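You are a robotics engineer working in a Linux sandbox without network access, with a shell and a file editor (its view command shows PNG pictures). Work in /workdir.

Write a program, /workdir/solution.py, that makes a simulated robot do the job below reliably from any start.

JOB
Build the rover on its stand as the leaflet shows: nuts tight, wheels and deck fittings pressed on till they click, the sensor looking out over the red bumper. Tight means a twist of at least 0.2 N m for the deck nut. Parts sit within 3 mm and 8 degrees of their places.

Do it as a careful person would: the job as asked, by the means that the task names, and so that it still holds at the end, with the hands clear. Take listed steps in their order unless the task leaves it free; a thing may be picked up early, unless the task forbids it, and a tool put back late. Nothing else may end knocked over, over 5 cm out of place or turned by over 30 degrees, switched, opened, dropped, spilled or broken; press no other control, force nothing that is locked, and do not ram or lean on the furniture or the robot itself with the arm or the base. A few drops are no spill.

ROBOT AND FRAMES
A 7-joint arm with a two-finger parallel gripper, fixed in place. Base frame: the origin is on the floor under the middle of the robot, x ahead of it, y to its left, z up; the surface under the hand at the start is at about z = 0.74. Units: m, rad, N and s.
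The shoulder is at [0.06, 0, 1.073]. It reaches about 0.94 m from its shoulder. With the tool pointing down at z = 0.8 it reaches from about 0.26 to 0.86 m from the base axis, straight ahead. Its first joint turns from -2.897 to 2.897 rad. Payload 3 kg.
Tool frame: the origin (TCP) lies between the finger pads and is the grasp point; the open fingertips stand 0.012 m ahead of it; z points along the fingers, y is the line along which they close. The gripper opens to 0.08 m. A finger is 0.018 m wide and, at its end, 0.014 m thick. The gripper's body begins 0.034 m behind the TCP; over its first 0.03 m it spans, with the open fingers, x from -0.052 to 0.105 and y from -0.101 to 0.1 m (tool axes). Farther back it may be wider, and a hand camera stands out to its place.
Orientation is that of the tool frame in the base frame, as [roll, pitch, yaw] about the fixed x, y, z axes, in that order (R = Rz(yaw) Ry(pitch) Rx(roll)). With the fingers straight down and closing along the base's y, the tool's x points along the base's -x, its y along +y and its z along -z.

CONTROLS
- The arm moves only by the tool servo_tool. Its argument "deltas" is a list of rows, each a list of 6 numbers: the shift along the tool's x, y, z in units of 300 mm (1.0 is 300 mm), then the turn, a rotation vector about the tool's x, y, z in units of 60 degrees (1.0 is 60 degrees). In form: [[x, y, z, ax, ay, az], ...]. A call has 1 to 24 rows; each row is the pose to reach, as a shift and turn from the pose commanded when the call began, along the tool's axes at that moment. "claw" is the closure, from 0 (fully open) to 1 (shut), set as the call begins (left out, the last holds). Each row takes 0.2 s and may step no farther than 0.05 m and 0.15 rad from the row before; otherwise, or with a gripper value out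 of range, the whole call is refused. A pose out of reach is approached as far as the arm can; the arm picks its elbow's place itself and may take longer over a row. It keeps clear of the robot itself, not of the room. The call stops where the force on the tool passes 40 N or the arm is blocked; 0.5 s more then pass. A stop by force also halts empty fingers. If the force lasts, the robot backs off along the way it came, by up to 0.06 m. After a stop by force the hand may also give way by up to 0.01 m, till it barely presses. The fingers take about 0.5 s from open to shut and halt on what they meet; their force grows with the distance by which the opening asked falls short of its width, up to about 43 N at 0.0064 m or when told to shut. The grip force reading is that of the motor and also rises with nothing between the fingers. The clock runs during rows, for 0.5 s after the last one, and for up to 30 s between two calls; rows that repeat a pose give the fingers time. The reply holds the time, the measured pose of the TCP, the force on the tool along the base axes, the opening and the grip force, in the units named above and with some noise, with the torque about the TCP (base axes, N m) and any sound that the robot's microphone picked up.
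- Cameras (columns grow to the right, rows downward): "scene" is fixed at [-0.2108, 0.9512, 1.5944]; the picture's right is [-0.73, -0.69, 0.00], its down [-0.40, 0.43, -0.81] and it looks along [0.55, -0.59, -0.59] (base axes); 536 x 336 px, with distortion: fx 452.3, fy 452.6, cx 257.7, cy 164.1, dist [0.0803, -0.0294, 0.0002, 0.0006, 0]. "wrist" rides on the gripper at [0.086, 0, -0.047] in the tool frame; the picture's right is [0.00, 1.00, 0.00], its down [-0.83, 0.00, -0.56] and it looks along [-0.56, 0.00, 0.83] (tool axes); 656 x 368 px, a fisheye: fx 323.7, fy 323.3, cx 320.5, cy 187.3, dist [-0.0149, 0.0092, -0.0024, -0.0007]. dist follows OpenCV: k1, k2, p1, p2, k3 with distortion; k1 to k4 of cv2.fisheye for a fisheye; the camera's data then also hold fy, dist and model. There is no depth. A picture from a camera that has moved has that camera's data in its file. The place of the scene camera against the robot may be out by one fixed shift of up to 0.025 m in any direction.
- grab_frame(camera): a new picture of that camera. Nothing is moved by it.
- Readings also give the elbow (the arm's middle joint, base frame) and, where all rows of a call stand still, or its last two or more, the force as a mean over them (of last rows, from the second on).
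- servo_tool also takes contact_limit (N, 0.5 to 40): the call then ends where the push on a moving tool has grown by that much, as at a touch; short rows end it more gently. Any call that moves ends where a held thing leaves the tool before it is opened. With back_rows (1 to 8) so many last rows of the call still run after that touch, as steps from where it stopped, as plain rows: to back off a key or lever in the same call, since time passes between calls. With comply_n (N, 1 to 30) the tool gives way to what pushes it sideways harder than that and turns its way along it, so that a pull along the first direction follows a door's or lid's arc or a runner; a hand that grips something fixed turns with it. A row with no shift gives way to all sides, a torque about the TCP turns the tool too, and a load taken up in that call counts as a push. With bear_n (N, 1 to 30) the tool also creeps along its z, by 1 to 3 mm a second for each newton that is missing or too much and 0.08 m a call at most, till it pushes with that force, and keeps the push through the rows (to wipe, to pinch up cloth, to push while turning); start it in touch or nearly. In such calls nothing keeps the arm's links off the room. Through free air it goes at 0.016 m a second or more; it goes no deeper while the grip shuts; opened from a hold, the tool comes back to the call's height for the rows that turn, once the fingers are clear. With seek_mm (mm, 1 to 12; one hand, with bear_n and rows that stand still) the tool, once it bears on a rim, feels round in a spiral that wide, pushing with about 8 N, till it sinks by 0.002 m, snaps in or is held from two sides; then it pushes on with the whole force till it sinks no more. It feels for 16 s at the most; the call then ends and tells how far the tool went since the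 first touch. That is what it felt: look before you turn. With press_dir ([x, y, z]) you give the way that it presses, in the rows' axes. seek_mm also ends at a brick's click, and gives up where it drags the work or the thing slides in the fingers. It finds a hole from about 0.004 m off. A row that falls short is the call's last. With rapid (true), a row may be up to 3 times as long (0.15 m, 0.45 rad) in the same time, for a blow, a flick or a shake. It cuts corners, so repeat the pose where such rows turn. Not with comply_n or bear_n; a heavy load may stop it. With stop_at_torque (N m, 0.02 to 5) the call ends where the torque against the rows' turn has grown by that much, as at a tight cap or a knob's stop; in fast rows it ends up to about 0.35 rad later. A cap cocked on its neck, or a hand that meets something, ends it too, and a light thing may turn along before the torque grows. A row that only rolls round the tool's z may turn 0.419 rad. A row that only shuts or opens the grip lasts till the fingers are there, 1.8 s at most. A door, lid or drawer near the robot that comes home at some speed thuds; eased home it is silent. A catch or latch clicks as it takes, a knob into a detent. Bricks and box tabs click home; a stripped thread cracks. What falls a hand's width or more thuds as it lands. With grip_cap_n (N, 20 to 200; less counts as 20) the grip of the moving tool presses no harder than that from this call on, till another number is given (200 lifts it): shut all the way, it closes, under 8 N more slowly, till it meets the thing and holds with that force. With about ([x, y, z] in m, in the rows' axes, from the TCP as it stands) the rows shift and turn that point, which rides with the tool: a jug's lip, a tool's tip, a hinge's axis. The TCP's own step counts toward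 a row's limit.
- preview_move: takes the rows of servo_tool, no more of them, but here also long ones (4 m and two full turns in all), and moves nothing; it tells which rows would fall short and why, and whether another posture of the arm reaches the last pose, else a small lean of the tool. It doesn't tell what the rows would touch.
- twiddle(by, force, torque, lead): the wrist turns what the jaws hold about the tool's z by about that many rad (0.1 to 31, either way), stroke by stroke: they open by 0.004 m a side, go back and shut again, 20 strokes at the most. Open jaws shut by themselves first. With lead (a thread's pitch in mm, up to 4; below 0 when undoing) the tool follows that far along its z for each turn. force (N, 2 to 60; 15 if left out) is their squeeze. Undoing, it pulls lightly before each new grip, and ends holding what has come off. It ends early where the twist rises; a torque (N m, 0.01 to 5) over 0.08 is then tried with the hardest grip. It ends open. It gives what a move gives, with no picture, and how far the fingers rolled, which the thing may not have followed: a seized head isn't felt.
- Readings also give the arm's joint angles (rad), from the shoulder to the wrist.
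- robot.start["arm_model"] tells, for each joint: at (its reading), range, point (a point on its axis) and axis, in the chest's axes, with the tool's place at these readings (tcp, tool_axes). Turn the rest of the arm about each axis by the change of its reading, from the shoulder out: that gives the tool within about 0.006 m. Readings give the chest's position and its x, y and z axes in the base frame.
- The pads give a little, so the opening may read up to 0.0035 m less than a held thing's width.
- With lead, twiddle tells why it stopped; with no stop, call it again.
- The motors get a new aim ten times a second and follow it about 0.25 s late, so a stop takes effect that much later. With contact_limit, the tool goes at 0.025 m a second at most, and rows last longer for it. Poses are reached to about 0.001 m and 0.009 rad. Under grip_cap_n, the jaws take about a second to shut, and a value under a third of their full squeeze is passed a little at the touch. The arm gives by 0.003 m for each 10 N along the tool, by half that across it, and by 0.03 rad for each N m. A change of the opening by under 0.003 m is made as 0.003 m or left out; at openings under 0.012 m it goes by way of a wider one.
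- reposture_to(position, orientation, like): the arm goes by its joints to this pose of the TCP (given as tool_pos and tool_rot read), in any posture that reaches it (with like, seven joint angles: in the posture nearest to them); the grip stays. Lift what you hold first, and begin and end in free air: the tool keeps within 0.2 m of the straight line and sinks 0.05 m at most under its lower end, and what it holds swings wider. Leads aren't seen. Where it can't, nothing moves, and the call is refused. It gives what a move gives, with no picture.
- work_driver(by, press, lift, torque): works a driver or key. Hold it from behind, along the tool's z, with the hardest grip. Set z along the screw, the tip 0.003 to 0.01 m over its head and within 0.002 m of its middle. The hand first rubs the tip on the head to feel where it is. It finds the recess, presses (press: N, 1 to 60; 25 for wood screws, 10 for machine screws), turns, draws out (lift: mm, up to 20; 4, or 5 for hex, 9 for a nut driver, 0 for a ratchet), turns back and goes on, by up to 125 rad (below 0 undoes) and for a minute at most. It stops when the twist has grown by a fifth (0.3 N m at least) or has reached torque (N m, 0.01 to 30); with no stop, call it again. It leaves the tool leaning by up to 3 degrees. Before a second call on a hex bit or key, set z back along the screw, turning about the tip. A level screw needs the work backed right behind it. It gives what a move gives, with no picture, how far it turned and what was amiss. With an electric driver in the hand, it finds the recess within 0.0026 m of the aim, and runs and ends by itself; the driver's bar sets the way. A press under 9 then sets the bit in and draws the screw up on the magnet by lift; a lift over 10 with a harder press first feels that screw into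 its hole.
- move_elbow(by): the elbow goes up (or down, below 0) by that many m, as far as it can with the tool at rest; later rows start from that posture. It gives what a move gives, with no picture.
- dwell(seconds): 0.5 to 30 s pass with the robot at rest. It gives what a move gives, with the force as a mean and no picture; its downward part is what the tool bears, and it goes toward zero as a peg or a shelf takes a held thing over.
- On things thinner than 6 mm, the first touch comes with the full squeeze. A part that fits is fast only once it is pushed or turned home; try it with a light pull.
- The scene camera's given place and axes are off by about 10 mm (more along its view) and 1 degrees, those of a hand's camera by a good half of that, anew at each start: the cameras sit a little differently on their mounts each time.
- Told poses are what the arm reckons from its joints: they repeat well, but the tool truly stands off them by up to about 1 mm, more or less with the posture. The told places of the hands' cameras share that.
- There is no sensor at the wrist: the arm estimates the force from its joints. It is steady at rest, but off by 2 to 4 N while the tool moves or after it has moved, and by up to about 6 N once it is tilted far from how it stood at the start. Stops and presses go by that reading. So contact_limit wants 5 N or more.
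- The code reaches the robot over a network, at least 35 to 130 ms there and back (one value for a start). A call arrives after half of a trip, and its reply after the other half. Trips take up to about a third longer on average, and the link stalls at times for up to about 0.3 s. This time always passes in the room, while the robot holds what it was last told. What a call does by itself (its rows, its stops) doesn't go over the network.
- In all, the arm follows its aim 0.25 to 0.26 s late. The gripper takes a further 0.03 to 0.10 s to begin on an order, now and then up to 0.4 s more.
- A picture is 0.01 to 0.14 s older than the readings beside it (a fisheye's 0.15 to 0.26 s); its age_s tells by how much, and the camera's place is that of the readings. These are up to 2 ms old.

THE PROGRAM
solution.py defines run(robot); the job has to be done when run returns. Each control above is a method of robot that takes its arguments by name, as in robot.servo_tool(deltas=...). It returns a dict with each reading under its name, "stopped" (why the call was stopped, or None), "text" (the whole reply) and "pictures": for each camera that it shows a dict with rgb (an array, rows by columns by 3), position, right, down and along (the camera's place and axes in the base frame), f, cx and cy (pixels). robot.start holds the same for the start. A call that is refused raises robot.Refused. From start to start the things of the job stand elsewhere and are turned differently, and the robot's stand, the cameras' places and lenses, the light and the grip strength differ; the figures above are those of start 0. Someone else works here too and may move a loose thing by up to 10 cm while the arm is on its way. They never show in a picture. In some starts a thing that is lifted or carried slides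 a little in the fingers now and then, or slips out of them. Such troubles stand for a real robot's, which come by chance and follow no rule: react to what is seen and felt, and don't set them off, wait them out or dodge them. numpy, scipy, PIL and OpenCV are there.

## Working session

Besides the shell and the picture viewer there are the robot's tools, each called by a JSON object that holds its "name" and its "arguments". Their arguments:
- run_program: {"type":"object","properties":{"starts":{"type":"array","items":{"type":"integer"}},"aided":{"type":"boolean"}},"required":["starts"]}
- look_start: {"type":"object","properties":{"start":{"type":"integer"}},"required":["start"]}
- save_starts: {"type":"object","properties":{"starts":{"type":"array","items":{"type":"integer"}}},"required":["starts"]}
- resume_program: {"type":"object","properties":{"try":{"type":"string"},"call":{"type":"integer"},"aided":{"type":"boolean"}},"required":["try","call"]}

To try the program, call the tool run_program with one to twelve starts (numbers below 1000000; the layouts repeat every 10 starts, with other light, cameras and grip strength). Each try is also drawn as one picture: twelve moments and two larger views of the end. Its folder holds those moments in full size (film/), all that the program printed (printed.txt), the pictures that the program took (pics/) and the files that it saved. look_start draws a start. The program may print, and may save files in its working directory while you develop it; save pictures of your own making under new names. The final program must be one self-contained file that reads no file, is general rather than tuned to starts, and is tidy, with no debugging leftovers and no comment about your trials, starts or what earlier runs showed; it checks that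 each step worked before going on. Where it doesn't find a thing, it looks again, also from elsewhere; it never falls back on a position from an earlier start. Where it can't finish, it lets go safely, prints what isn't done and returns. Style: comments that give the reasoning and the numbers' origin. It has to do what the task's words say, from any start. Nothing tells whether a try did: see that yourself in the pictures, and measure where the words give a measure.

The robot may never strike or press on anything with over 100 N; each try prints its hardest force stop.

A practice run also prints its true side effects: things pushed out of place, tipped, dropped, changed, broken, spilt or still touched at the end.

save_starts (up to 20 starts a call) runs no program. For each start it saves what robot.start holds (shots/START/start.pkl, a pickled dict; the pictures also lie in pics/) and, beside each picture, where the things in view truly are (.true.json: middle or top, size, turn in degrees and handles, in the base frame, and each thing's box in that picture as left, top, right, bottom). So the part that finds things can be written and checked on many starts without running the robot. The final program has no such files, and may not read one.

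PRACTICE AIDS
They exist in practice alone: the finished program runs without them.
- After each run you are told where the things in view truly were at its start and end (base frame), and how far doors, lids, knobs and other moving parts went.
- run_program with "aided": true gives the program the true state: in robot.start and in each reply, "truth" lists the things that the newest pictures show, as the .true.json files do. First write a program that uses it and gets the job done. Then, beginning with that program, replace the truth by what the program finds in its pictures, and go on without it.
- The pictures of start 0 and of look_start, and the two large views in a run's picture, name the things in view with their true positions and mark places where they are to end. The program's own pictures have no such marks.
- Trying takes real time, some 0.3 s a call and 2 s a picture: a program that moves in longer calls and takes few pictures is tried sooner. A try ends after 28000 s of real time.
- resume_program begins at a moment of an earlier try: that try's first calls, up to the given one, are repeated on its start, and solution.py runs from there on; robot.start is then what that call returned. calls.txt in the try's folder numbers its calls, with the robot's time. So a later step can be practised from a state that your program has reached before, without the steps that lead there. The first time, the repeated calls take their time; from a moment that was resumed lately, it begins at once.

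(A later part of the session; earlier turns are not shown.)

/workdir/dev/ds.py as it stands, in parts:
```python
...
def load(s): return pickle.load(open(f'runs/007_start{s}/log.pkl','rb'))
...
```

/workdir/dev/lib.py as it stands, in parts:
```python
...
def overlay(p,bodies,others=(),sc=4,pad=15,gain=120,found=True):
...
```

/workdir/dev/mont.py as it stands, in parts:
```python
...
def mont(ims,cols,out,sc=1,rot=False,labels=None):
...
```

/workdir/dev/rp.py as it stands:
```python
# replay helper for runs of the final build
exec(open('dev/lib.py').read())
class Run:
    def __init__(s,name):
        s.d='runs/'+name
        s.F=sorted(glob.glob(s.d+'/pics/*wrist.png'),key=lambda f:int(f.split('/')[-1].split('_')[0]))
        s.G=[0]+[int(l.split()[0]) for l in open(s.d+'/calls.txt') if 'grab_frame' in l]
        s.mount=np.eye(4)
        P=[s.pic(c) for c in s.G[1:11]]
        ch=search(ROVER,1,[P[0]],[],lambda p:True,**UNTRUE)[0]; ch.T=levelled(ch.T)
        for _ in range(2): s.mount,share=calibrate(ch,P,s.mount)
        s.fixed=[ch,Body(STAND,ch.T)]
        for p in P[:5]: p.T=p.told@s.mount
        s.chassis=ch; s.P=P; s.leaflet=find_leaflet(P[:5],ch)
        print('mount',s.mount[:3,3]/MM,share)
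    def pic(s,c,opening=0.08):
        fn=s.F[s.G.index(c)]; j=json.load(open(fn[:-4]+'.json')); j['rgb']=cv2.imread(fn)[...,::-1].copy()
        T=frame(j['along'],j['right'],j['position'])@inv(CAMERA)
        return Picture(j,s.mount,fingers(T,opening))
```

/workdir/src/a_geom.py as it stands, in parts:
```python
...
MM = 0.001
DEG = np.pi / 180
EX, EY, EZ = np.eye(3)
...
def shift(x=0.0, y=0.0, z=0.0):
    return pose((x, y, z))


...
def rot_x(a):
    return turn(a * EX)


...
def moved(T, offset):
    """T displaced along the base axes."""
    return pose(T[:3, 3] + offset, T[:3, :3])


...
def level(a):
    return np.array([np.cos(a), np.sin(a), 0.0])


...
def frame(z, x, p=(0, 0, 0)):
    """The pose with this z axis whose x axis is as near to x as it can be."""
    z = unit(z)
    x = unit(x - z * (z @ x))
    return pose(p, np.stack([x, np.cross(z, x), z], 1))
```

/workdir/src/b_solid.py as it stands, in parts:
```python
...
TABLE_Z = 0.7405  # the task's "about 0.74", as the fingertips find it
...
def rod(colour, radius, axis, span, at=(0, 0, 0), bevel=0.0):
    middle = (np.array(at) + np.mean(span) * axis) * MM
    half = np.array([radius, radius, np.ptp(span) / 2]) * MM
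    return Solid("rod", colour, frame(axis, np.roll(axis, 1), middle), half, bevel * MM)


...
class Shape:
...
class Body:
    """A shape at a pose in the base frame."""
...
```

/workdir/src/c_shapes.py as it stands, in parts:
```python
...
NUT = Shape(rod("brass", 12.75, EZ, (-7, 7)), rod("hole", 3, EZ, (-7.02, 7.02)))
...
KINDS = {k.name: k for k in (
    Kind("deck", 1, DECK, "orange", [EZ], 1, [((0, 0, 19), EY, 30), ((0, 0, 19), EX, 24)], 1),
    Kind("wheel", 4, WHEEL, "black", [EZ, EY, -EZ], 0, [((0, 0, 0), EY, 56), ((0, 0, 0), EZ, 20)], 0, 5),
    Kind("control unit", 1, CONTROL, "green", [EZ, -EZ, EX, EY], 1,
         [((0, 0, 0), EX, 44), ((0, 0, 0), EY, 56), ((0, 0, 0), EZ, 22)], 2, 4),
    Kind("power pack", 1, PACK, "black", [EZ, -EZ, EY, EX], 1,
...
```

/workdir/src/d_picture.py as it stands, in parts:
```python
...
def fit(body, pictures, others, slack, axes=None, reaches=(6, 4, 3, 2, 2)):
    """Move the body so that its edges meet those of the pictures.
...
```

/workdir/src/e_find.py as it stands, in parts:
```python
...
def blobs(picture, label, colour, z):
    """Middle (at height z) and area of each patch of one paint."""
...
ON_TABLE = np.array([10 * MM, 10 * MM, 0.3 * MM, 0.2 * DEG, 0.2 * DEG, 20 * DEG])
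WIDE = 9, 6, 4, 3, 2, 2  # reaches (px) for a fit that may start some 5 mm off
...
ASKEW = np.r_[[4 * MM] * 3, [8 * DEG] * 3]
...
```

View /workdir/v/a.png

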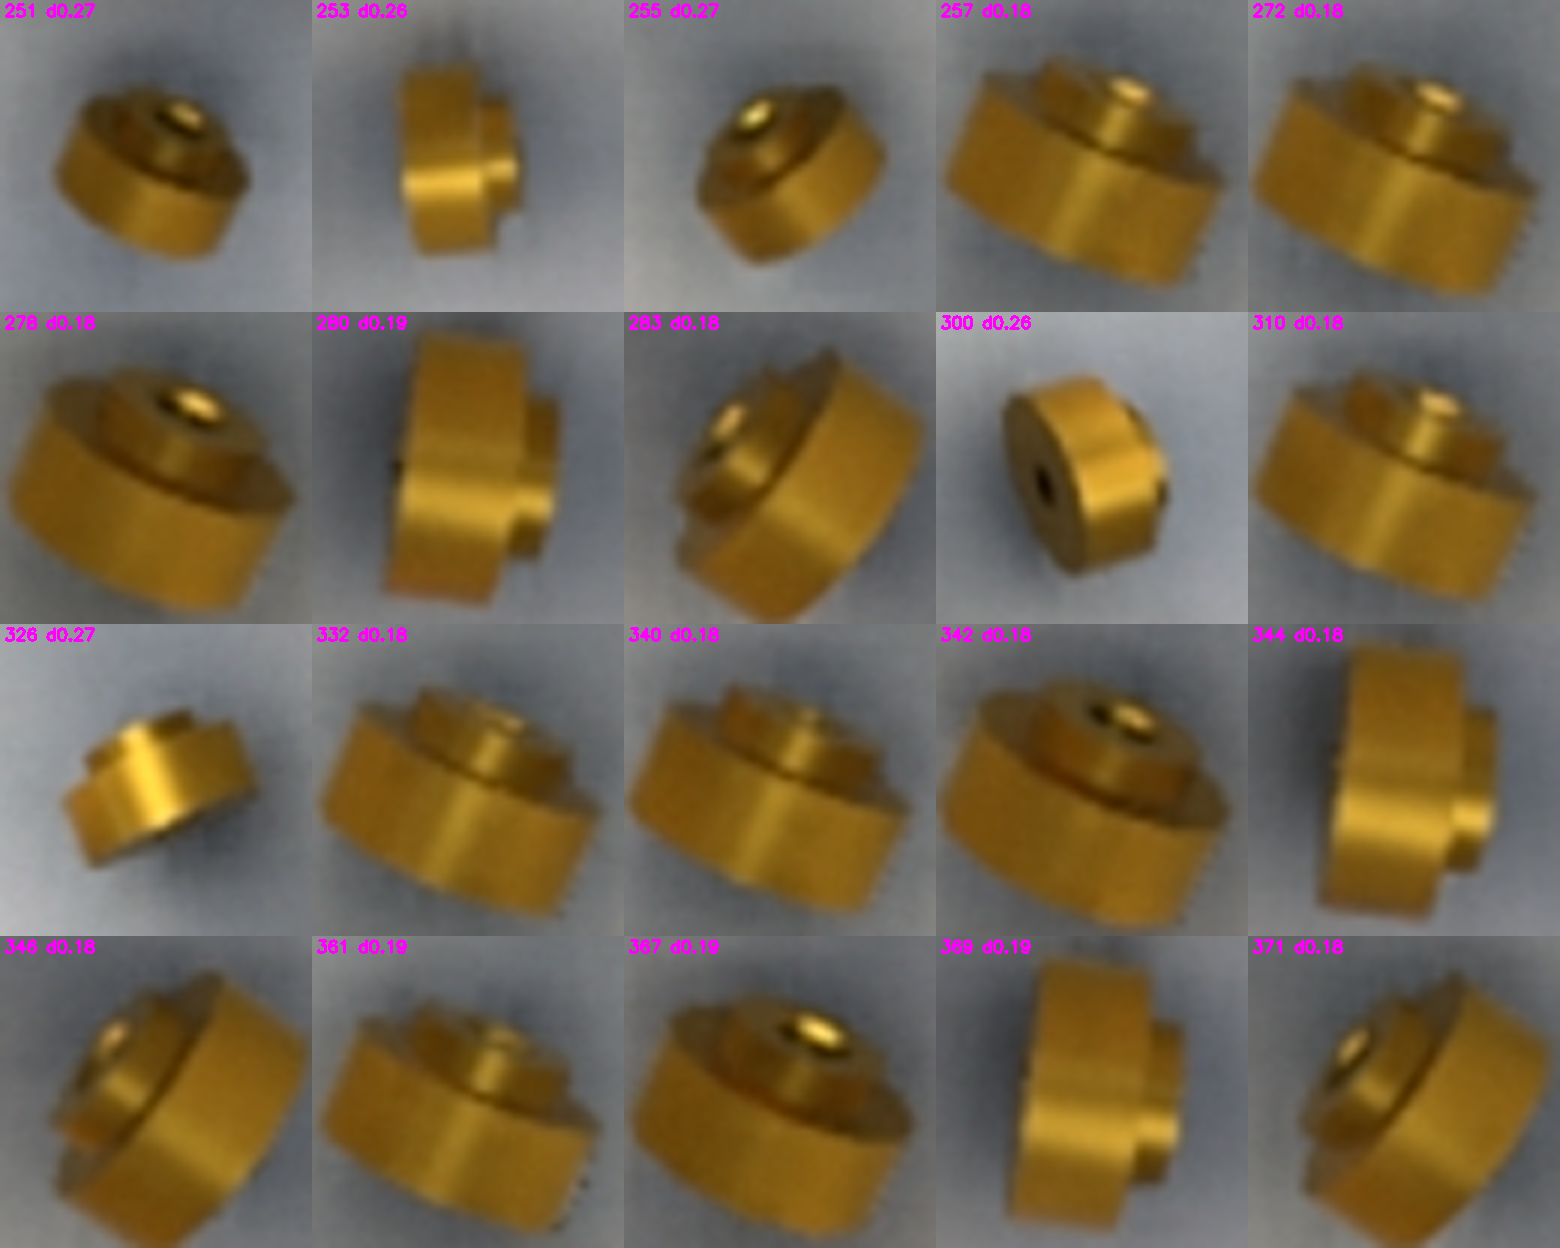

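```bash
cd /workdir && cat > dev/t58.py <<'EOF'
exec(open('dev/rp.py').read())
R=Run('024_start31222'); K=KINDS['nut']
spot=np.array([0.464,0.31,0.753])
P=[R.pic(c,0.01) for c in (257,278,280,283,300,326,342,344,346,367,369,371)]
def shape(R1,r,h,H=14): return Shape(rod("brass",R1,EZ,(h-H/2,H/2)),rod("brass",r,EZ,(-H/2,h-H/2)),rod("hole",3,EZ,(-H/2-.02,H/2+.02)))
S=shape(12.75,8,4); best=(0,None)
for a in range(0,360,20):
    b=Body(S,moved(frame(level(a*DEG),EZ),spot)); s=fit(b,P[:4],[],ON_TABLE,reaches=WIDE)[0]
    if s>best[0]: best=(s,b.T)
print(best); T=best[1]
res=[]
for R1,r,h,H in itertools.product((12.5,12.75,13),(7.5,8,8.5),(3.5,4,4.5),(14,)):
    b=Body(shape(R1,r,h,H),T); s=fit(b,P,[],ASKEW)[0]; res.append((s,R1,r,h,H,b))
res.sort(key=lambda t:-t[0])
for x in res[:8]: print(x[:5],x[5].T[:3,3],x[5].T[:3,2])
b=res[0][5]
ims=[overlay(p,[b],sc=6,pad=8,gain=150) for p in P[:6]]
# as laid, and fitted
for c,T in ((232,None),(243,None)):
    p=R.pic(c,0.04); spot=np.array([0.322,0.169,0.747]) if c==232 else np.array([0.464,0.31,0.747])
    spot=min(blobs(p,p.labels,K.key,0.747),key=lambda t:np.linalg.norm(t[0]-spot))[0]
    for sh,fl in ((NUT,0),(b.shape,0),(b.shape,np.pi)):
        q=Body(sh,shift(*spot[:2],TABLE_Z+7*MM)@rot_x(fl)); print(c,fl,fit(q,[p],[],ON_TABLE,reaches=WIDE),q.T[:3,3]); ims.append(overlay(p,[q],sc=4,pad=8,gain=150))
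mont(ims,6,'v/a.png')
EOF
OMP_NUM_THREADS=1 python3 dev/t58.py; sed -n 1,40p src/b_solid.py; python3 - <<'EOF'
import json
j=json.load(open('/workdir/shots/31222/pics/000_scene.true.json'))
for v in j.values():
  if isinstance(v,list):
    for t in v:
      if isinstance(t,dict) and 'nut' in str(t.get('name','')): print(t)
EOF
```

```text
mount [-3.238  8.165 -3.692] 0.8836187628622368
(np.float64(0.8752362931342487), array([[-0.001,  0.176,  0.984,  0.464],
       [-0.   , -0.984,  0.176,  0.31 ],
       [ 1.   ,  0.   ,  0.001,  0.753],
       [ 0.   ,  0.   ,  0.   ,  1.   ]]))
(np.float64(0.861829067667462), 12.5, 8, 4, 14) [0.464 0.31  0.754] [0.984 0.178 0.004]
(np.float64(0.8529416104260781), 12.5, 7.5, 4, 14) [0.464 0.31  0.754] [ 0.984  0.178 -0.003]
(np.float64(0.8529062317982296), 12.75, 7.5, 4, 14) [0.464 0.31  0.753] [0.984 0.178 0.003]
(np.float64(0.8355365853406868), 12.75, 8, 4, 14) [0.464 0.31  0.753] [0.985 0.175 0.005]
(np.float64(0.8174043993135024), 12.5, 8.5, 4, 14) [0.464 0.31  0.754] [0.984 0.179 0.008]
(np.float64(0.8073513193055626), 13, 8, 4, 14) [0.464 0.31  0.753] [0.985 0.173 0.005]
(np.float64(0.8063912556543339), 12.75, 8.5, 4, 14) [0.464 0.31  0.754] [0.985 0.172 0.006]
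(np.float64(0.806353981595958), 13, 7.5, 4.5, 14) [0.464 0.31  0.753] [0.984 0.178 0.011]
232 0 (np.float64(0.8244459039732761), np.float64(68.72494329716925)) [0.322 0.169 0.747]
232 0 (np.float64(0.9030732308893575), np.float64(68.88450265947736)) [0.322 0.169 0.748]
232 3.141592653589793 (np.float64(0.2870600653853589), np.float64(92.11648967672292)) [0.323 0.17  0.748]
243 0 (np.float64(0.6931211558678093), np.float64(76.6872063313497)) [0.448 0.309 0.747]
243 0 (np.float64(0.9239881495096595), np.float64(76.88423595692635)) [0.448 0.309 0.747]
243 3.141592653589793 (np.float64(0.48856172311163504), np.float64(102.27404952263046)) [0.448 0.312 0.748]


# ---------------------------------------------------------------------------
# Solids.  Every thing is a few boxes, rods and balls.  The same shapes serve
# to predict edges in a picture and to keep the hand clear.
# ---------------------------------------------------------------------------
TABLE_Z = 0.7405  # the task's "about 0.74", as the fingertips find it

# Colours (R, G, B) of upward faces in a picture scaled so that the table is 1, 1, 1.
PAINT = {
    "table": (1.0, 1.0, 1.0),
    "blue": (0.25, 0.5, 1.05),
    "orange": (1.55, 0.66, 0.17),
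    "red": (1.4, 0.25, 0.22),
    "yellow": (1.5, 1.15, 0.2),
    "brass": (1.15, 0.78, 0.12),
    "green": (0.2, 0.75, 0.28),
    "wood": (1.3, 1.0, 0.6),
    "black": (0.3, 0.3, 0.3),
    "white": (1.4, 1.4, 1.38),
    "label": (1.4, 1.4, 1.38),
    "steel": (1.2, 1.2, 1.2),
    "paper": (1.5, 1.5, 1.45),
    "hole": (0.3, 0.3, 0.3),
    "hand": (0.5, 0.5, 0.5),
}
COLOUR = {name: i for i, name in enumerate(PAINT)}
RGB = np.array(list(PAINT.values()))


class Solid:
    def __init__(self, kind, colour, T, half, bevel=0.0):
        self.kind, self.colour, self.T = kind, COLOUR[colour], T
        self.half, self.bevel = np.asarray(half, float), bevel
        self.radius = np.linalg.norm(self.half)
        self.points = self.skin(np.clip(self.radius / 4, 3 * MM, 10 * MM))

    def distance(self, p):
        """Signed distance of points given in the solid's own frame."""
        if self.kind == "ball":
{'name': 'deck nut', 'centre': [0.743, 0.354, 0.747], 'size': [0.026, 0.026, 0.014], 'yaw': -77.0, 'tilt': 0, 'foot_top_z': [0.74, 0.754], 'box': [394, 233, 409, 245]}
{'name': 'deck nut', 'centre': [0.322, 0.169, 0.747], 'size': [0.026, 0.026, 0.014], 'yaw': -85.0, 'tilt': 0, 'foot_top_z': [0.74, 0.754], 'box': [181, 244, 193, 256]}
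```

View /workdir/v/a.png

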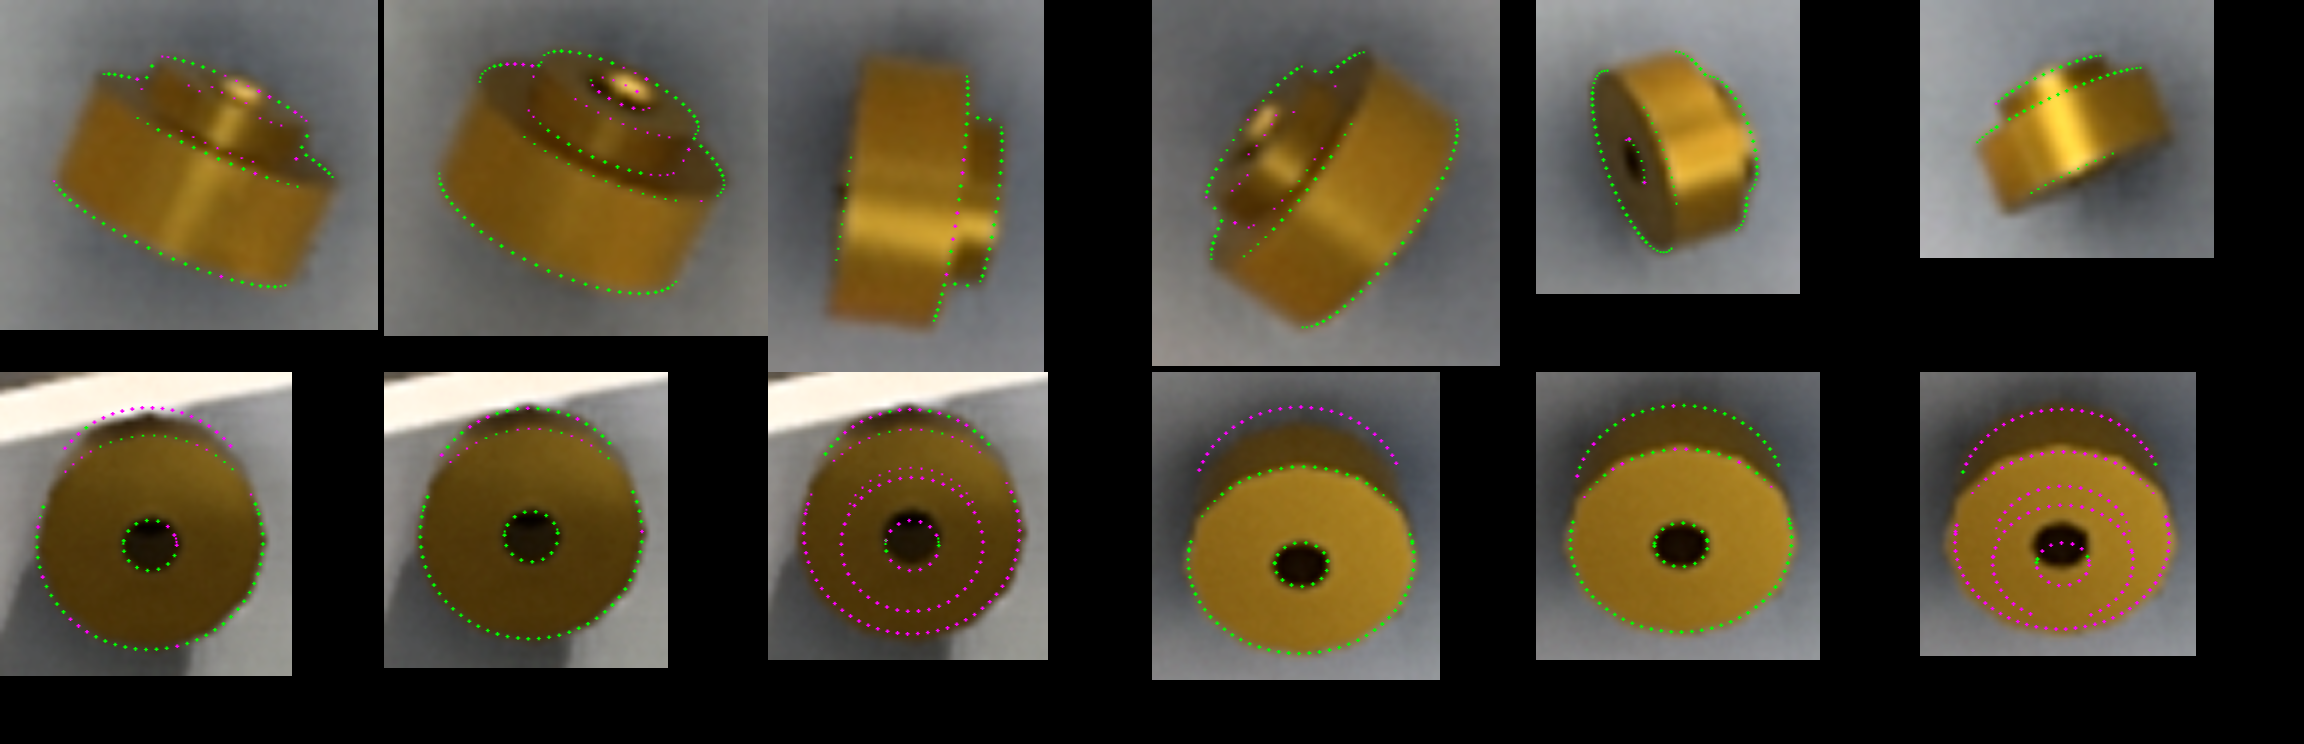

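```bash
cd /workdir; ls; ls src dev; cat src/c_shapes.py
```

```text
dev
pics
runs
shots
solution.py
src
src_bak1
src_bak2
src_bak3
src_bak4
src_bak5
src_bak6
start0
v
dev:
ba.py
base.py
brief.sh
build.py
cal.pkl
cal2.py
dry.py
ds.py
e1.py
e2.py
e3.py
e4.py
e5.py
ends.py
fing.pkl
he0.pkl
kin.py
layouts.json
lib.py
mc.py
meas.py
mont.py
parts.pkl
pc.py
pfit.py
pp.py
rect.py
rp.py
s.py
s2.py
show.py
sim.py
t1.py
t10.py
t11.py
t12.py
t13.py
t2.py
t20.py
t21.py
t22.py
t23.py
t24.py
t25.py
t26.py
t3.py
t30.py
t31.py
t32.py
t33.py
t34.py
t35.py
t36.py
t37.py
t38.py
t4.py
t40.py
t41.py
t42.py
t43.py
t44.py
t45.py
t46.py
t47.py
t48.py
t5.py
t50.py
t51.py
t52.py
t53.py
t54.py
t55.py
t56.py
t57.py
t58.py
t6.py
t7.py
t8.py
t9.py
top.py
troub.py
truth.json
truth.py
worlds.pkl

src:
a_geom.py
b_solid.py
c_shapes.py
d_picture.py
e_find.py
f_arm.py
g_plan.py
h_scene.py
i_job.py
j_job.py
z_dev.py


# ---------------------------------------------------------------------------
# The things of the job, in mm, as measured in close pictures.  The chassis'
# frame lies on its plate, with x toward the red bumper.
# ---------------------------------------------------------------------------
def pocket(x, y, a, b):
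    """Walls 3 mm thick and 6 mm high round a floor of 2a by 2b."""
    return [box("blue", (x - a - 3.1, x + a + 3.1), (y + s * b, y + s * (b + 3.1)), (0, 6.1)) for s in (-1, 1)] + \
           [box("blue", (x + s * a, x + s * (a + 3.1)), (y - b, y + b), (0, 6.1)) for s in (-1, 1)]


CORNERS = list(itertools.product((1, -1), (1, -1)))
CHASSIS = Shape(
    box("blue", 83.9, 52.8, (-4, 0)),
    box("red", (77, 84), 45, (0, 14.2), 1),
    *pocket(0, 0, 29.35, 17.35),
    *[wall for sx, sy in CORNERS for wall in pocket(39 * sx, 40 * sy, 31.35, 9.85)],
    *[rod("blue", 2.7, EZ, (0, 22), (52 * s, 0, 0)) for s in (1, -1)],
    *[rod("steel", 3.1, EZ, (22, 39.6), (52 * s, 0, 0), 2) for s in (1, -1)],
    box("wood", 92, 45, (-9, -4)),
    box("wood", 18, 60, (-9, -4)),
    *[box("wood", (85 * s, 92 * s), 30, (-4, 1.8)) for s in (1, -1)],
    *[box("wood", 18, (54 * s, 60 * s), (-4, 1.8)) for s in (1, -1)])
STAND = Shape(box("wood", 70, 30, (-54, -9)))
DECK = Shape(
    box("orange", (-84, 108), 50, (0, 4)),
    box("black", 12.1, 15.1, (4, 20), 1),
    *[rod("hole", 3.5, EZ, (-0.02, 4.02), (52 * s, 0, 0)) for s in (1, -1)],
    *[rod("orange", 3.1, EZ, (4, 11.5), (95, 38 * s, 0)) for s in (1, -1)],
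    box("orange", (91.5, 98.5), 5, (4, 12.5)))
PACK = Shape(box("black", 28.9, 16.9, 9.5, 1.5), box("label", 20, 13, (9.4, 9.52)))
MOTOR = Shape(
    box("yellow", (-31, 7.5), 9.4, 11, 1),
    box("steel", (7.5, 26.5), 8.5, 11, 3),
    box("black", (26.5, 30.7), 7.6, 9.3, 1),
    rod("white", 3.9, EY, (9.4, 15.4), (-19.5, 0, 0)),
    rod("white", 2.8, EY, (15.4, 25.4), (-19.5, 0, 0), 0.5))
SPACER = Shape(rod("white", 7.4, EZ, (-11, 11)), rod("hole", 3.2, EZ, (-11.02, 11.02)))
NUT = Shape(rod("brass", 12.75, EZ, (-7, 7)), rod("hole", 3, EZ, (-7.02, 7.02)))
WHEEL = Shape(
    rod("black", 27.9, EZ, (-10, 10), bevel=3),
    rod("white", 20.5, EZ, (-10.02, 10.02)),
    rod("hole", 2.8, EZ, (-10.04, 0)),
    rod("red", 4.4, EZ, (0, 10.5)))
# One wheel's half of a cradle: the board and two chocks.
CRADLE = Shape(box("wood", 50, 20, (0, 5)), *[box("wood", (17 * s, 23 * s), 20, (5, 10)) for s in (1, -1)])
CONTROL = Shape(box("green", 21.8, 27.8, 11, 1.5), box("label", 18, 24, (10.9, 11.02)))
BEACON = Shape(rod("black", 8, EZ, (0, 9.2)), rod("red", 7.9, EZ, (9.2, 16)), ball("red", 7.88, (0, 0, 16)))
SENSOR = Shape(
    box("white", 10, 11, (0, 25.7), 0.5),
    box("white", (-8.6, 2.6), 23, (25.7, 46), 1.5),
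    *[rod("steel", 7.3, EX, (2.6, 12.6), (0, 12.6 * s, 36)) for s in (1, -1)],
    *[rod("black", 6.6, EX, (2.6, 12.62), (0, 12.6 * s, 36)) for s in (1, -1)])
LEAFLET_WIDTH = 0.43
LEAFLET = Shape(box("paper", (-310, 0), 220, (-3, 0)))

# The hand in the tool frame: its tapering bar, the box opposite the camera, the camera, the wrist.
PALM = Shape(
    box("hand", 20, 101, (-60, -34)),
    box("hand", 26, 102, (-85, -55)),
    box("hand", 32, 102, (-145, -80)),
    box("hand", (-52, -20), 20, (-82, -45)),
    box("hand", (20, 105), 22, (-90, -58)),
    box("hand", (72, 97), 22, (-60, -52)),
    box("hand", (72, 88), 22, (-52, -45)),
    box("hand", 48, 48, (-230, -110)))
# One finger, with its pad at y = 0.
FINGER = Shape(
    box("hand", 9, (0, 14.2), (-7, 12)),
    box("hand", 9.5, (2, 18), (-13, -7)),
    box("hand", 10, (5, 22.5), (-19, -13)),
    box("hand", 10.5, (9, 26), (-36, -19)))


def fingers(tool, opening):
    return [Body(FINGER, tool @ rot_z(a) @ shift(y=opening / 2)) for a in (0, np.pi)]


def resting(shape, T):
    """The shape turned as by T, lying on the table with its middle over the origin."""
    return moved(T, np.r_[-apply(T, shape.middle)[:2], TABLE_Z - apply(T, shape.points)[:, 2].min()])


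class Kind:
    """What the parts of one kind have in common.

    key    the colour by which to spot one.
    ups    its own axes that may point up when it lies on the table; the first `usual` of
           them are how it is laid out, the others how it may lie after a fall.
    grips  (point in mm, closing axis, width in mm), the best first.
    fold   in how many turns about its z it looks alike; 0 for a round part.
    rise   how many mm above the grip's point to hold it, so that the fingertips clear its seat."""

    def __init__(self, name, count, shape, key, ups, usual, grips, fold, rise=0):
        self.name, self.count, self.shape, self.key = name, count, shape, COLOUR[key]
        self.fold, self.rise = fold, rise * MM
        # The turns that leave it as it was; a nut and a spacer go on either way up.
        self.alike = np.array([rot_z(a * DEG) @ rot_x(b) for a in range(0, 360, 360 // (fold or 24))
                               for b in ((0, np.pi) if name in ("nut", "spacer") else (0,))])
        self.flips = [np.eye(4)]  # the turns after which it looks much the same from afar
        self.grips = [(np.array(point) * MM, axis, width * MM) for point, axis, width in grips]
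        self.rests = [resting(shape, inv(frame(up, EX if abs(up[0]) < 0.5 else EZ))) for up in ups]
        self.laid, self.fallen = self.rests[:usual], self.rests[usual:]


# Laid face down, the sensor rests on its eyes and its foot, 4 degrees off level.
FACE_DOWN = np.array([-np.cos(4 * DEG), 0, np.sin(4 * DEG)])
KINDS = {k.name: k for k in (
    Kind("deck", 1, DECK, "orange", [EZ], 1, [((0, 0, 19), EY, 30), ((0, 0, 19), EX, 24)], 1),
    Kind("wheel", 4, WHEEL, "black", [EZ, EY, -EZ], 0, [((0, 0, 0), EY, 56), ((0, 0, 0), EZ, 20)], 0, 5),
    Kind("control unit", 1, CONTROL, "green", [EZ, -EZ, EX, EY], 1,
         [((0, 0, 0), EX, 44), ((0, 0, 0), EY, 56), ((0, 0, 0), EZ, 22)], 2, 4),
    Kind("power pack", 1, PACK, "black", [EZ, -EZ, EY, EX], 1,
         [((0, 0, 0), EY, 34), ((0, 0, 0), EX, 58), ((0, 0, 0), EZ, 19)], 2, 11),
    Kind("motor", 4, MOTOR, "yellow", [EZ, -EZ, EY, EX], 2,
         [((-2.5, 0, 0), EY, 19), ((-2.5, 0, 0), EZ, 22), ((0, 0, 0), EX, 62)], 1, 11),
    Kind("nut", 2, NUT, "yellow", [EZ, EY], 1, [((0, 0, 0), EY, 25.5), ((0, 0, 0), EZ, 14)], 0, 7.5),
    Kind("beacon", 2, BEACON, "red", [EY, EZ], 1, [((0, 0, 11), EY, 16), ((0, 0, 12), EZ, 24)], 0, 4),
    Kind("sensor", 1, SENSOR, "white", [FACE_DOWN, EZ, EX, -EZ], 1,
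         [((-2, 0, 36), EY, 46), ((0, 0, 12), EY, 22)], 1, 4),
    Kind("spacer", 2, SPACER, "white", [EZ, EY], 1, [((0, 0, 0), EY, 14.8), ((0, 0, 0), EZ, 22)], 0, 6))}
KINDS["wheel"].laid = [moved(KINDS["wheel"].rests[1], 5 * MM * EZ)]  # it stands on the board of its cradle
KINDS["wheel"].flips.append(rot_x(np.pi))
KINDS["motor"].flips += [rot_x(a * DEG) for a in (90, 180, 270)]
ROVER = Kind("chassis", 1, CHASSIS, "blue", [EZ], 1, [], 1)
ROVER.rests[0][2, 3] += 45 * MM  # the stand's pedestal


class Part(Body):
    def __init__(self, kind, T):
        super().__init__(kind.shape, T)
        self.kind, self.fitted = kind, False
        self.weight = self.share = 0.0  # how much of its edges was in view, and what share of that was met
        self.score = 0.0  # how well it matched in all
        self.vouched = False  # whether it was seen from several sides after a trouble
        self.cleared = None  # the pose in which it was found to stay within reach as the rover grows

    def off(self, T):
        """How far its farthest point is from where it would be at T."""
        return np.linalg.norm(self.points - apply(T, self.shape.points), axis=1).max()
```

```bash
cd /workdir; cat src/h_scene.py
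```

```text
# ---------------------------------------------------------------------------
# What lies where
# ---------------------------------------------------------------------------
HIGH, CLOSE = 0.38, 0.21  # viewing distances: from above the leaflet, and for exact poses
ON_SEAT = np.r_[[0.7 * MM] * 3, [1 * DEG] * 3]  # the play of a part on its seat


class Scene:
    def __init__(self, arm):
        self.arm = arm
        self.chassis = self.leaflet = self.table = None
        self.fixed, self.parts = [], []

    def bodies(self, *but):
        return [b for b in self.fixed + self.parts if b is not self.arm.load and b not in but]

    def room(self, *but):
        return Room(self.bodies(*but), self.leaflet)

    def loose(self, kind=None):
        return [p for p in self.parts if not p.fitted and kind in (None, p.kind)]

    def at(self, x, y):
        """The point on the table at this place in the chassis' axes."""
        return np.r_[apply(self.chassis.T, [x, y, 0])[:2], TABLE_Z]

    def look(self, target, distance, facing=None, tilt=15, part=None):
        """A picture of the target, as nearly from this distance, heading and tilt as the arm can; None if it can't.

        If the target is a part, views in which other things hide it count as worse."""
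        facing = heading(target) if facing is None else facing
        room, views = self.room(), []
        turns = 0, 25, -25, 50, -50, 90, -90, 130, -130
        for more, turned, steeper in itertools.product((0, 0.05, 0.1), turns, (0, 15, 30)):
            ahead = level(facing + turned * DEG)
            along = np.sin((tilt + steeper) * DEG) * ahead - np.cos((tilt + steeper) * DEG) * EZ
            camera = frame(along, np.cross(ahead, along), target - (distance + more) * along)
            hiding = 250 * hidden(part, camera[:3, 3], self.bodies(part)) if part else 0
            views.append((500 * more + abs(turned) + 1.2 * steeper + hiding, camera @ inv(CAMERA)))
        views = [T for _, T in sorted(views, key=lambda v: v[0]) if room.height(T) > room.floor + 0.012]
        views = [T for T, strain in zip(views, self.arm.strain(views, room)) if strain < 2.5]
        for T in itertools.islice((T for T in views if room.clearance(T, OPEN) > 0.9 * FAR), 4):
            try:
                self.arm.travel(T, room)
                return self.arm.picture()
            except Trouble as trouble:
                note("look:", trouble)  #D
                continue
        return None

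    def find_chassis(self):
        """Look at the blue patches of the first pictures, then all over the table.  Returns a picture of it."""
        first = self.arm.reading["pictures"]
        pictures = Picture(first["scene"]), Picture(first["wrist"], hand=fingers(self.arm.T, self.arm.opening))
        patches = [b for p in pictures for b in blobs(p, p.labels, ROVER.key, ROVER.rests[0][2, 3])]
        spots = [spot for spot, area in sorted(patches, key=lambda b: -b[1])
                 if area > 0.002 and 0.3 < np.hypot(*spot[:2]) < 0.9]
        for spot in spots[:3] + [0.6 * level(a * DEG) for a in (0, 30, -30, 60, -60)]:
            picture = self.look(np.r_[spot[:2], TABLE_Z], HIGH)
            found = search(ROVER, 1, [picture], [], lambda p: True, **UNTRUE) if picture else []
            note("chassis", spot, [p.score for p in found])  #D
            if found and found[0].score > FAIR:
                self.chassis = Part(ROVER, levelled(found[0].T))
                self.fixed = [self.chassis, Body(STAND, self.chassis.T)]
                return picture
        raise Trouble("the chassis is nowhere to be seen")

    def survey(self):
        """Find the chassis, the leaflet and the parts, and true up the camera's mount on the way."""
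        pictures = [self.find_chassis()]
        back = heading(-self.chassis.T[:, 0])
        pictures += [self.look(self.at(-0.03, y), HIGH) for y in (-0.16, -0.36, 0.16, 0.36)]
        pictures = [p for p in pictures if p]
        self.leaflet = find_leaflet(pictures, self.chassis)
        if not self.leaflet:
            pictures += filter(None, [self.look(self.at(-0.2, y), HIGH + 0.05, back) for y in (0.15, -0.15)])
            self.leaflet = find_leaflet(pictures, self.chassis)
        if not self.leaflet:
            raise Trouble("the leaflet, which the arm has to keep off, is nowhere to be seen")
        middle = self.chassis.middle
        close = [p for p in (self.look(middle, CLOSE, back + a * DEG, tilt) for a, tilt in
                             ((100, 20), (55, 35), (0, 15), (-55, 35), (-100, 20))) if p]
        for _ in range(2):  # the second time, each picture starts close to the truth
            self.arm.mount, share = calibrate(self.chassis, close + pictures, self.arm.mount)
        self.fixed[1].T = self.chassis.T
        for picture in pictures:
            picture.T = picture.told @ self.arm.mount
        self.leaflet = find_leaflet(pictures, self.chassis) or self.leaflet
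        note("mount", self.arm.mount[:3, 3] / MM, rotvec(self.arm.mount) / MM, share, self.chassis.T[:3, 3])  #D
        if share < 0.4:
            raise Trouble("the chassis does not look as the leaflet shows it")
        self.gather(pictures + close)
        self.sweep()
        for wheel in self.loose(KINDS["wheel"]):
            under = shift(*wheel.T[:2, 3], TABLE_Z) @ rot_z(heading(wheel.T[:, 2]) + np.pi / 2)
            self.fixed.append(Body(CRADLE, under))
        outline = np.vstack([b.points[:, :2] for b in self.bodies()])
        self.table = cv2.convexHull(outline.astype(np.float32))

    def sweep(self):
        """While parts are missing, look the whole work place over from one side and then from the other."""
        for turned in (45, -45):
            if self.missing():
                spots = [self.at(x, y) for y in (-0.4, -0.2, 0, 0.2, 0.4) for x in (0.13, -0.13)]
                views = [self.look(spot, 0.27, heading(spot) + turned * DEG, 20) for spot in spots]
                views = [p for p in views if p]
                self.gather(views, fallen=True)
                for spot in spots[::3]:
                    self.gather_askew(views, spot)

    def missing(self):
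        return {kind: n for kind in KINDS.values() if (n := kind.count - sum(p.kind is kind for p in self.parts)) > 0}

    def on_table(self, spots, margin=-0.01):
        """Which spots are on the work place and not on or behind the leaflet, whose print shows the parts too."""
        x, y, _ = apply(inv(self.chassis.T), spots).T
        _, aside, before = apply(inv(self.leaflet.T), spots).T
        return (-0.33 < x) & (x < 0.4) & (abs(y) < 0.7) & ((before > margin) | (abs(aside) > LEAFLET_WIDTH / 2 + 0.04))

    def around(self, spot, radius):
        return lambda spots: self.on_table(spots, 0.02) & (np.linalg.norm((spots - spot)[..., :2], axis=-1) < radius)

    def gather(self, pictures, fallen=False):
        """Add the missing parts that these pictures show.  A doubtful one gets a close look first."""
        doubtful = []
        for kind, wanted in self.missing().items():
            found = search(kind, wanted, pictures, self.bodies() + [self.leaflet], self.on_table, fallen)
            note("gather", kind.name, [round(p.score, 2) for p in found])  #D
            self.parts += [p for p in found[:wanted] if p.score > SURE]
            doubtful += [p for p in found[:wanted + 2] if p.score <= SURE]
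        for guess in sorted(doubtful, key=lambda p: -p.score):
            if guess.kind in self.missing() and not any(overlap(guess, p) for p in near(guess, self.parts, 0)):
                picture = self.look(guess.middle, CLOSE - 0.03, part=guess)
                found = search(guess.kind, 1, [picture], self.bodies() + [self.leaflet],
                               lambda spot: np.linalg.norm(spot - guess.middle) < 0.03, fallen) if picture else []
                note("close", guess.kind.name, guess.middle, guess.score, [round(p.score, 2) for p in found])  #D
                self.parts += [p for p in found[:1] if p.score > FAIR]

    def gather_askew(self, pictures, spot):
        """Add a missing part that lies on or against something near the spot, if close looks bear it out."""
        for kind in self.missing():
            known = self.bodies() + [self.leaflet]
            views = [p for p in pictures if np.linalg.norm(p.eye - spot) < 0.45 and p.inside(p.project(spot))]
            part = rummage(kind, views[:5], known, self.around(spot, 0.2)) if views else None
            note("askew", kind.name, part and (part.score, part.share, part.middle))  #D
            if part and part.score > 0.12:
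                views = self.views(part.middle, CLOSE - 0.03, (0, 75, -75), part)
                again = rummage(kind, views, known, self.around(part.middle, 0.06)) if len(views) > 1 else None
                judge(part, views, known, ASKEW, reaches=WIDE)
                part = again if again and again.score * again.weight > part.score * part.weight else part
                note("askew close", part.score, part.share, mm(part.T), truly(part))  #D
                if len(views) > 1 and part.score > (0.15 if part.share > 0.7 else 0.8 * FAIR):
                    part.vouched = True
                    self.parts.append(part)

    def confirm(self, part, pictures):
        """Fit a loose part anew to close pictures.  Returns whether it is still there."""
        others = self.bodies(part)
        rivals = [Part(part.kind, part.T @ flip) for flip in part.kind.flips]
        rivals = [p for p in rivals if abs(p.points[:, 2].min() - part.points[:, 2].min()) < MM]
        # Some views hardly tell a part from its flipped self; then what was seen before stands.
        best = max(rivals, key=lambda p: judge(p, pictures, others, reaches=WIDE) + 0.07 * (p is rivals[0]))
        note("confirm", part.kind.name, [round(float(p.score), 2) for p in rivals], best.share, mm(inv(part.T) @ best.T), truly(best))  #D
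        # In the hand's shadow the paints may fail, but not the edges.
        there = bool(best.score > FAIR or best.share > (0.5 if len(pictures) > 1 else 0.3 if part.vouched else 0.65))
        part.weight = best.weight
        if part.vouched and len(pictures) == 1 and part.weight < GLIMPSE:  # it is hidden from here, but was just seen
            return True
        if there:  # how a round part is turned about its axis can't be seen, so that stays as it was
            part.T = best.T if part.kind.fold else frame(best.T[:3, 2], part.T[:3, 0], best.T[:3, 3])
        return there

    def views(self, spot, distance, turns=(0, 60, -60), part=None):
        return [p for p in (self.look(spot, distance, heading(spot) + a * DEG, 25, part) for a in turns) if p]

    def look_under_rover(self):
        """Slanting pictures from all four sides show what has rolled under the rover's edge, into its shade."""
        edges = [self.at(x, y) for x, y in ((0.08, 0), (0, 0.05), (-0.08, 0), (0, -0.05))]
        pictures = [p for p in (self.look(e + 0.03 * EZ, 0.22, heading(self.at(0, 0) - e), 40) for e in edges) if p]
        self.gather(pictures, fallen=True)
        self.gather_askew(pictures, self.chassis.middle)
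        spots = [self.at(x, y) for x in np.arange(-0.14, 0.15, 0.04) for y in np.arange(-0.12, 0.13, 0.04)]
        for kind in self.missing():
            part = trace(kind, pictures, self.bodies(), spots) if kind.key == COLOUR["white"] else None
            if part and part.share > 0.4:  # chance outlines stay under that
                part.vouched = self.confirm(part, self.views(part.middle, CLOSE, (0, 75, -75), part) + pictures)
                self.parts += [part] * part.vouched

    def review(self, spot):
        """Look a place over: strike off the loose parts that are gone from it, and find what is missing."""
        spot = np.r_[spot[:2], TABLE_Z + 0.02]
        pictures = self.views(spot, 0.25)
        self.refit_rover(pictures)
        for part in self.loose():
            if np.linalg.norm(part.middle - spot) < 0.16 and seeing(part, pictures, 3):
                part.vouched = self.confirm(part, seeing(part, pictures, 3))
                if not part.vouched and (part.weight > GLIMPSE or self.arm.failed_at(part)):  # else it is just hidden
                    self.parts.remove(part)
        self.gather(pictures, fallen=True)
        self.gather_askew(pictures, spot)
        if self.missing() and np.linalg.norm(spot - self.chassis.middle) < 0.3:
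            self.look_under_rover()
        self.sweep()

    def seated(self, part, offset=0):
        """Whether the part is seen on its seat, or this far off; if one picture leaves a doubt, from more sides."""
        def sits(pictures, least):
            seen, free = Part(part.kind, moved(part.T, offset)), Part(part.kind, part.T)
            others = near(part, self.bodies())
            share, _ = fit(seen, pictures, others, ON_SEAT, reaches=(3, 2, 2))
            note("seated", part.kind.name, share, _, mm(inv(part.T) @ seen.T), truly(part))  #D
            # With one end up on a wall, a long part still meets many of its edges, but more if the fit may tilt it.
            askew = part.kind.name in ("power pack", "motor", "deck") and \
                fit(free, pictures, others, ASKEW, reaches=WIDE)[0] > share + 0.1 and free.off(part.T) > 3.5 * MM
            note("ASKEW", free.off(part.T) / MM) if askew else 0  #D
            return share > least and not askew

        return sits([self.arm.picture()], 0.3) or sits(self.views(part.middle, CLOSE), 0.2)

    def refit_rover(self, pictures):
        """The chassis has about a millimetre of play in its stand.  Follow it, with all that is on it."""
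        fitted = [p for p in self.parts if p.fitted]
        decks = [p for p in fitted if p.kind.name == "deck"]
        body = decks[0] if decks else self.chassis
        seen = Body(body.shape, body.T)
        others = self.bodies(body) + ([self.arm.load] if self.arm.load else [])
        share, weight = fit(seen, pictures, others, np.array([1.5 * MM, 1.5 * MM, 0.01 * MM, 1e-5, 1e-5, 1.5 * DEG]))
        note("rover", share, weight, mm(inv(body.T) @ seen.T), truly(seen))  #D
        if share > 0.5 and weight > 30:
            change = seen.T @ inv(body.T)
            change = frame(EZ, change[:3, 0], change[:3, 3])  # squared up, or rounding errors would treble each time
            for part in [self.chassis] + fitted:
                part.T = change @ part.T
```

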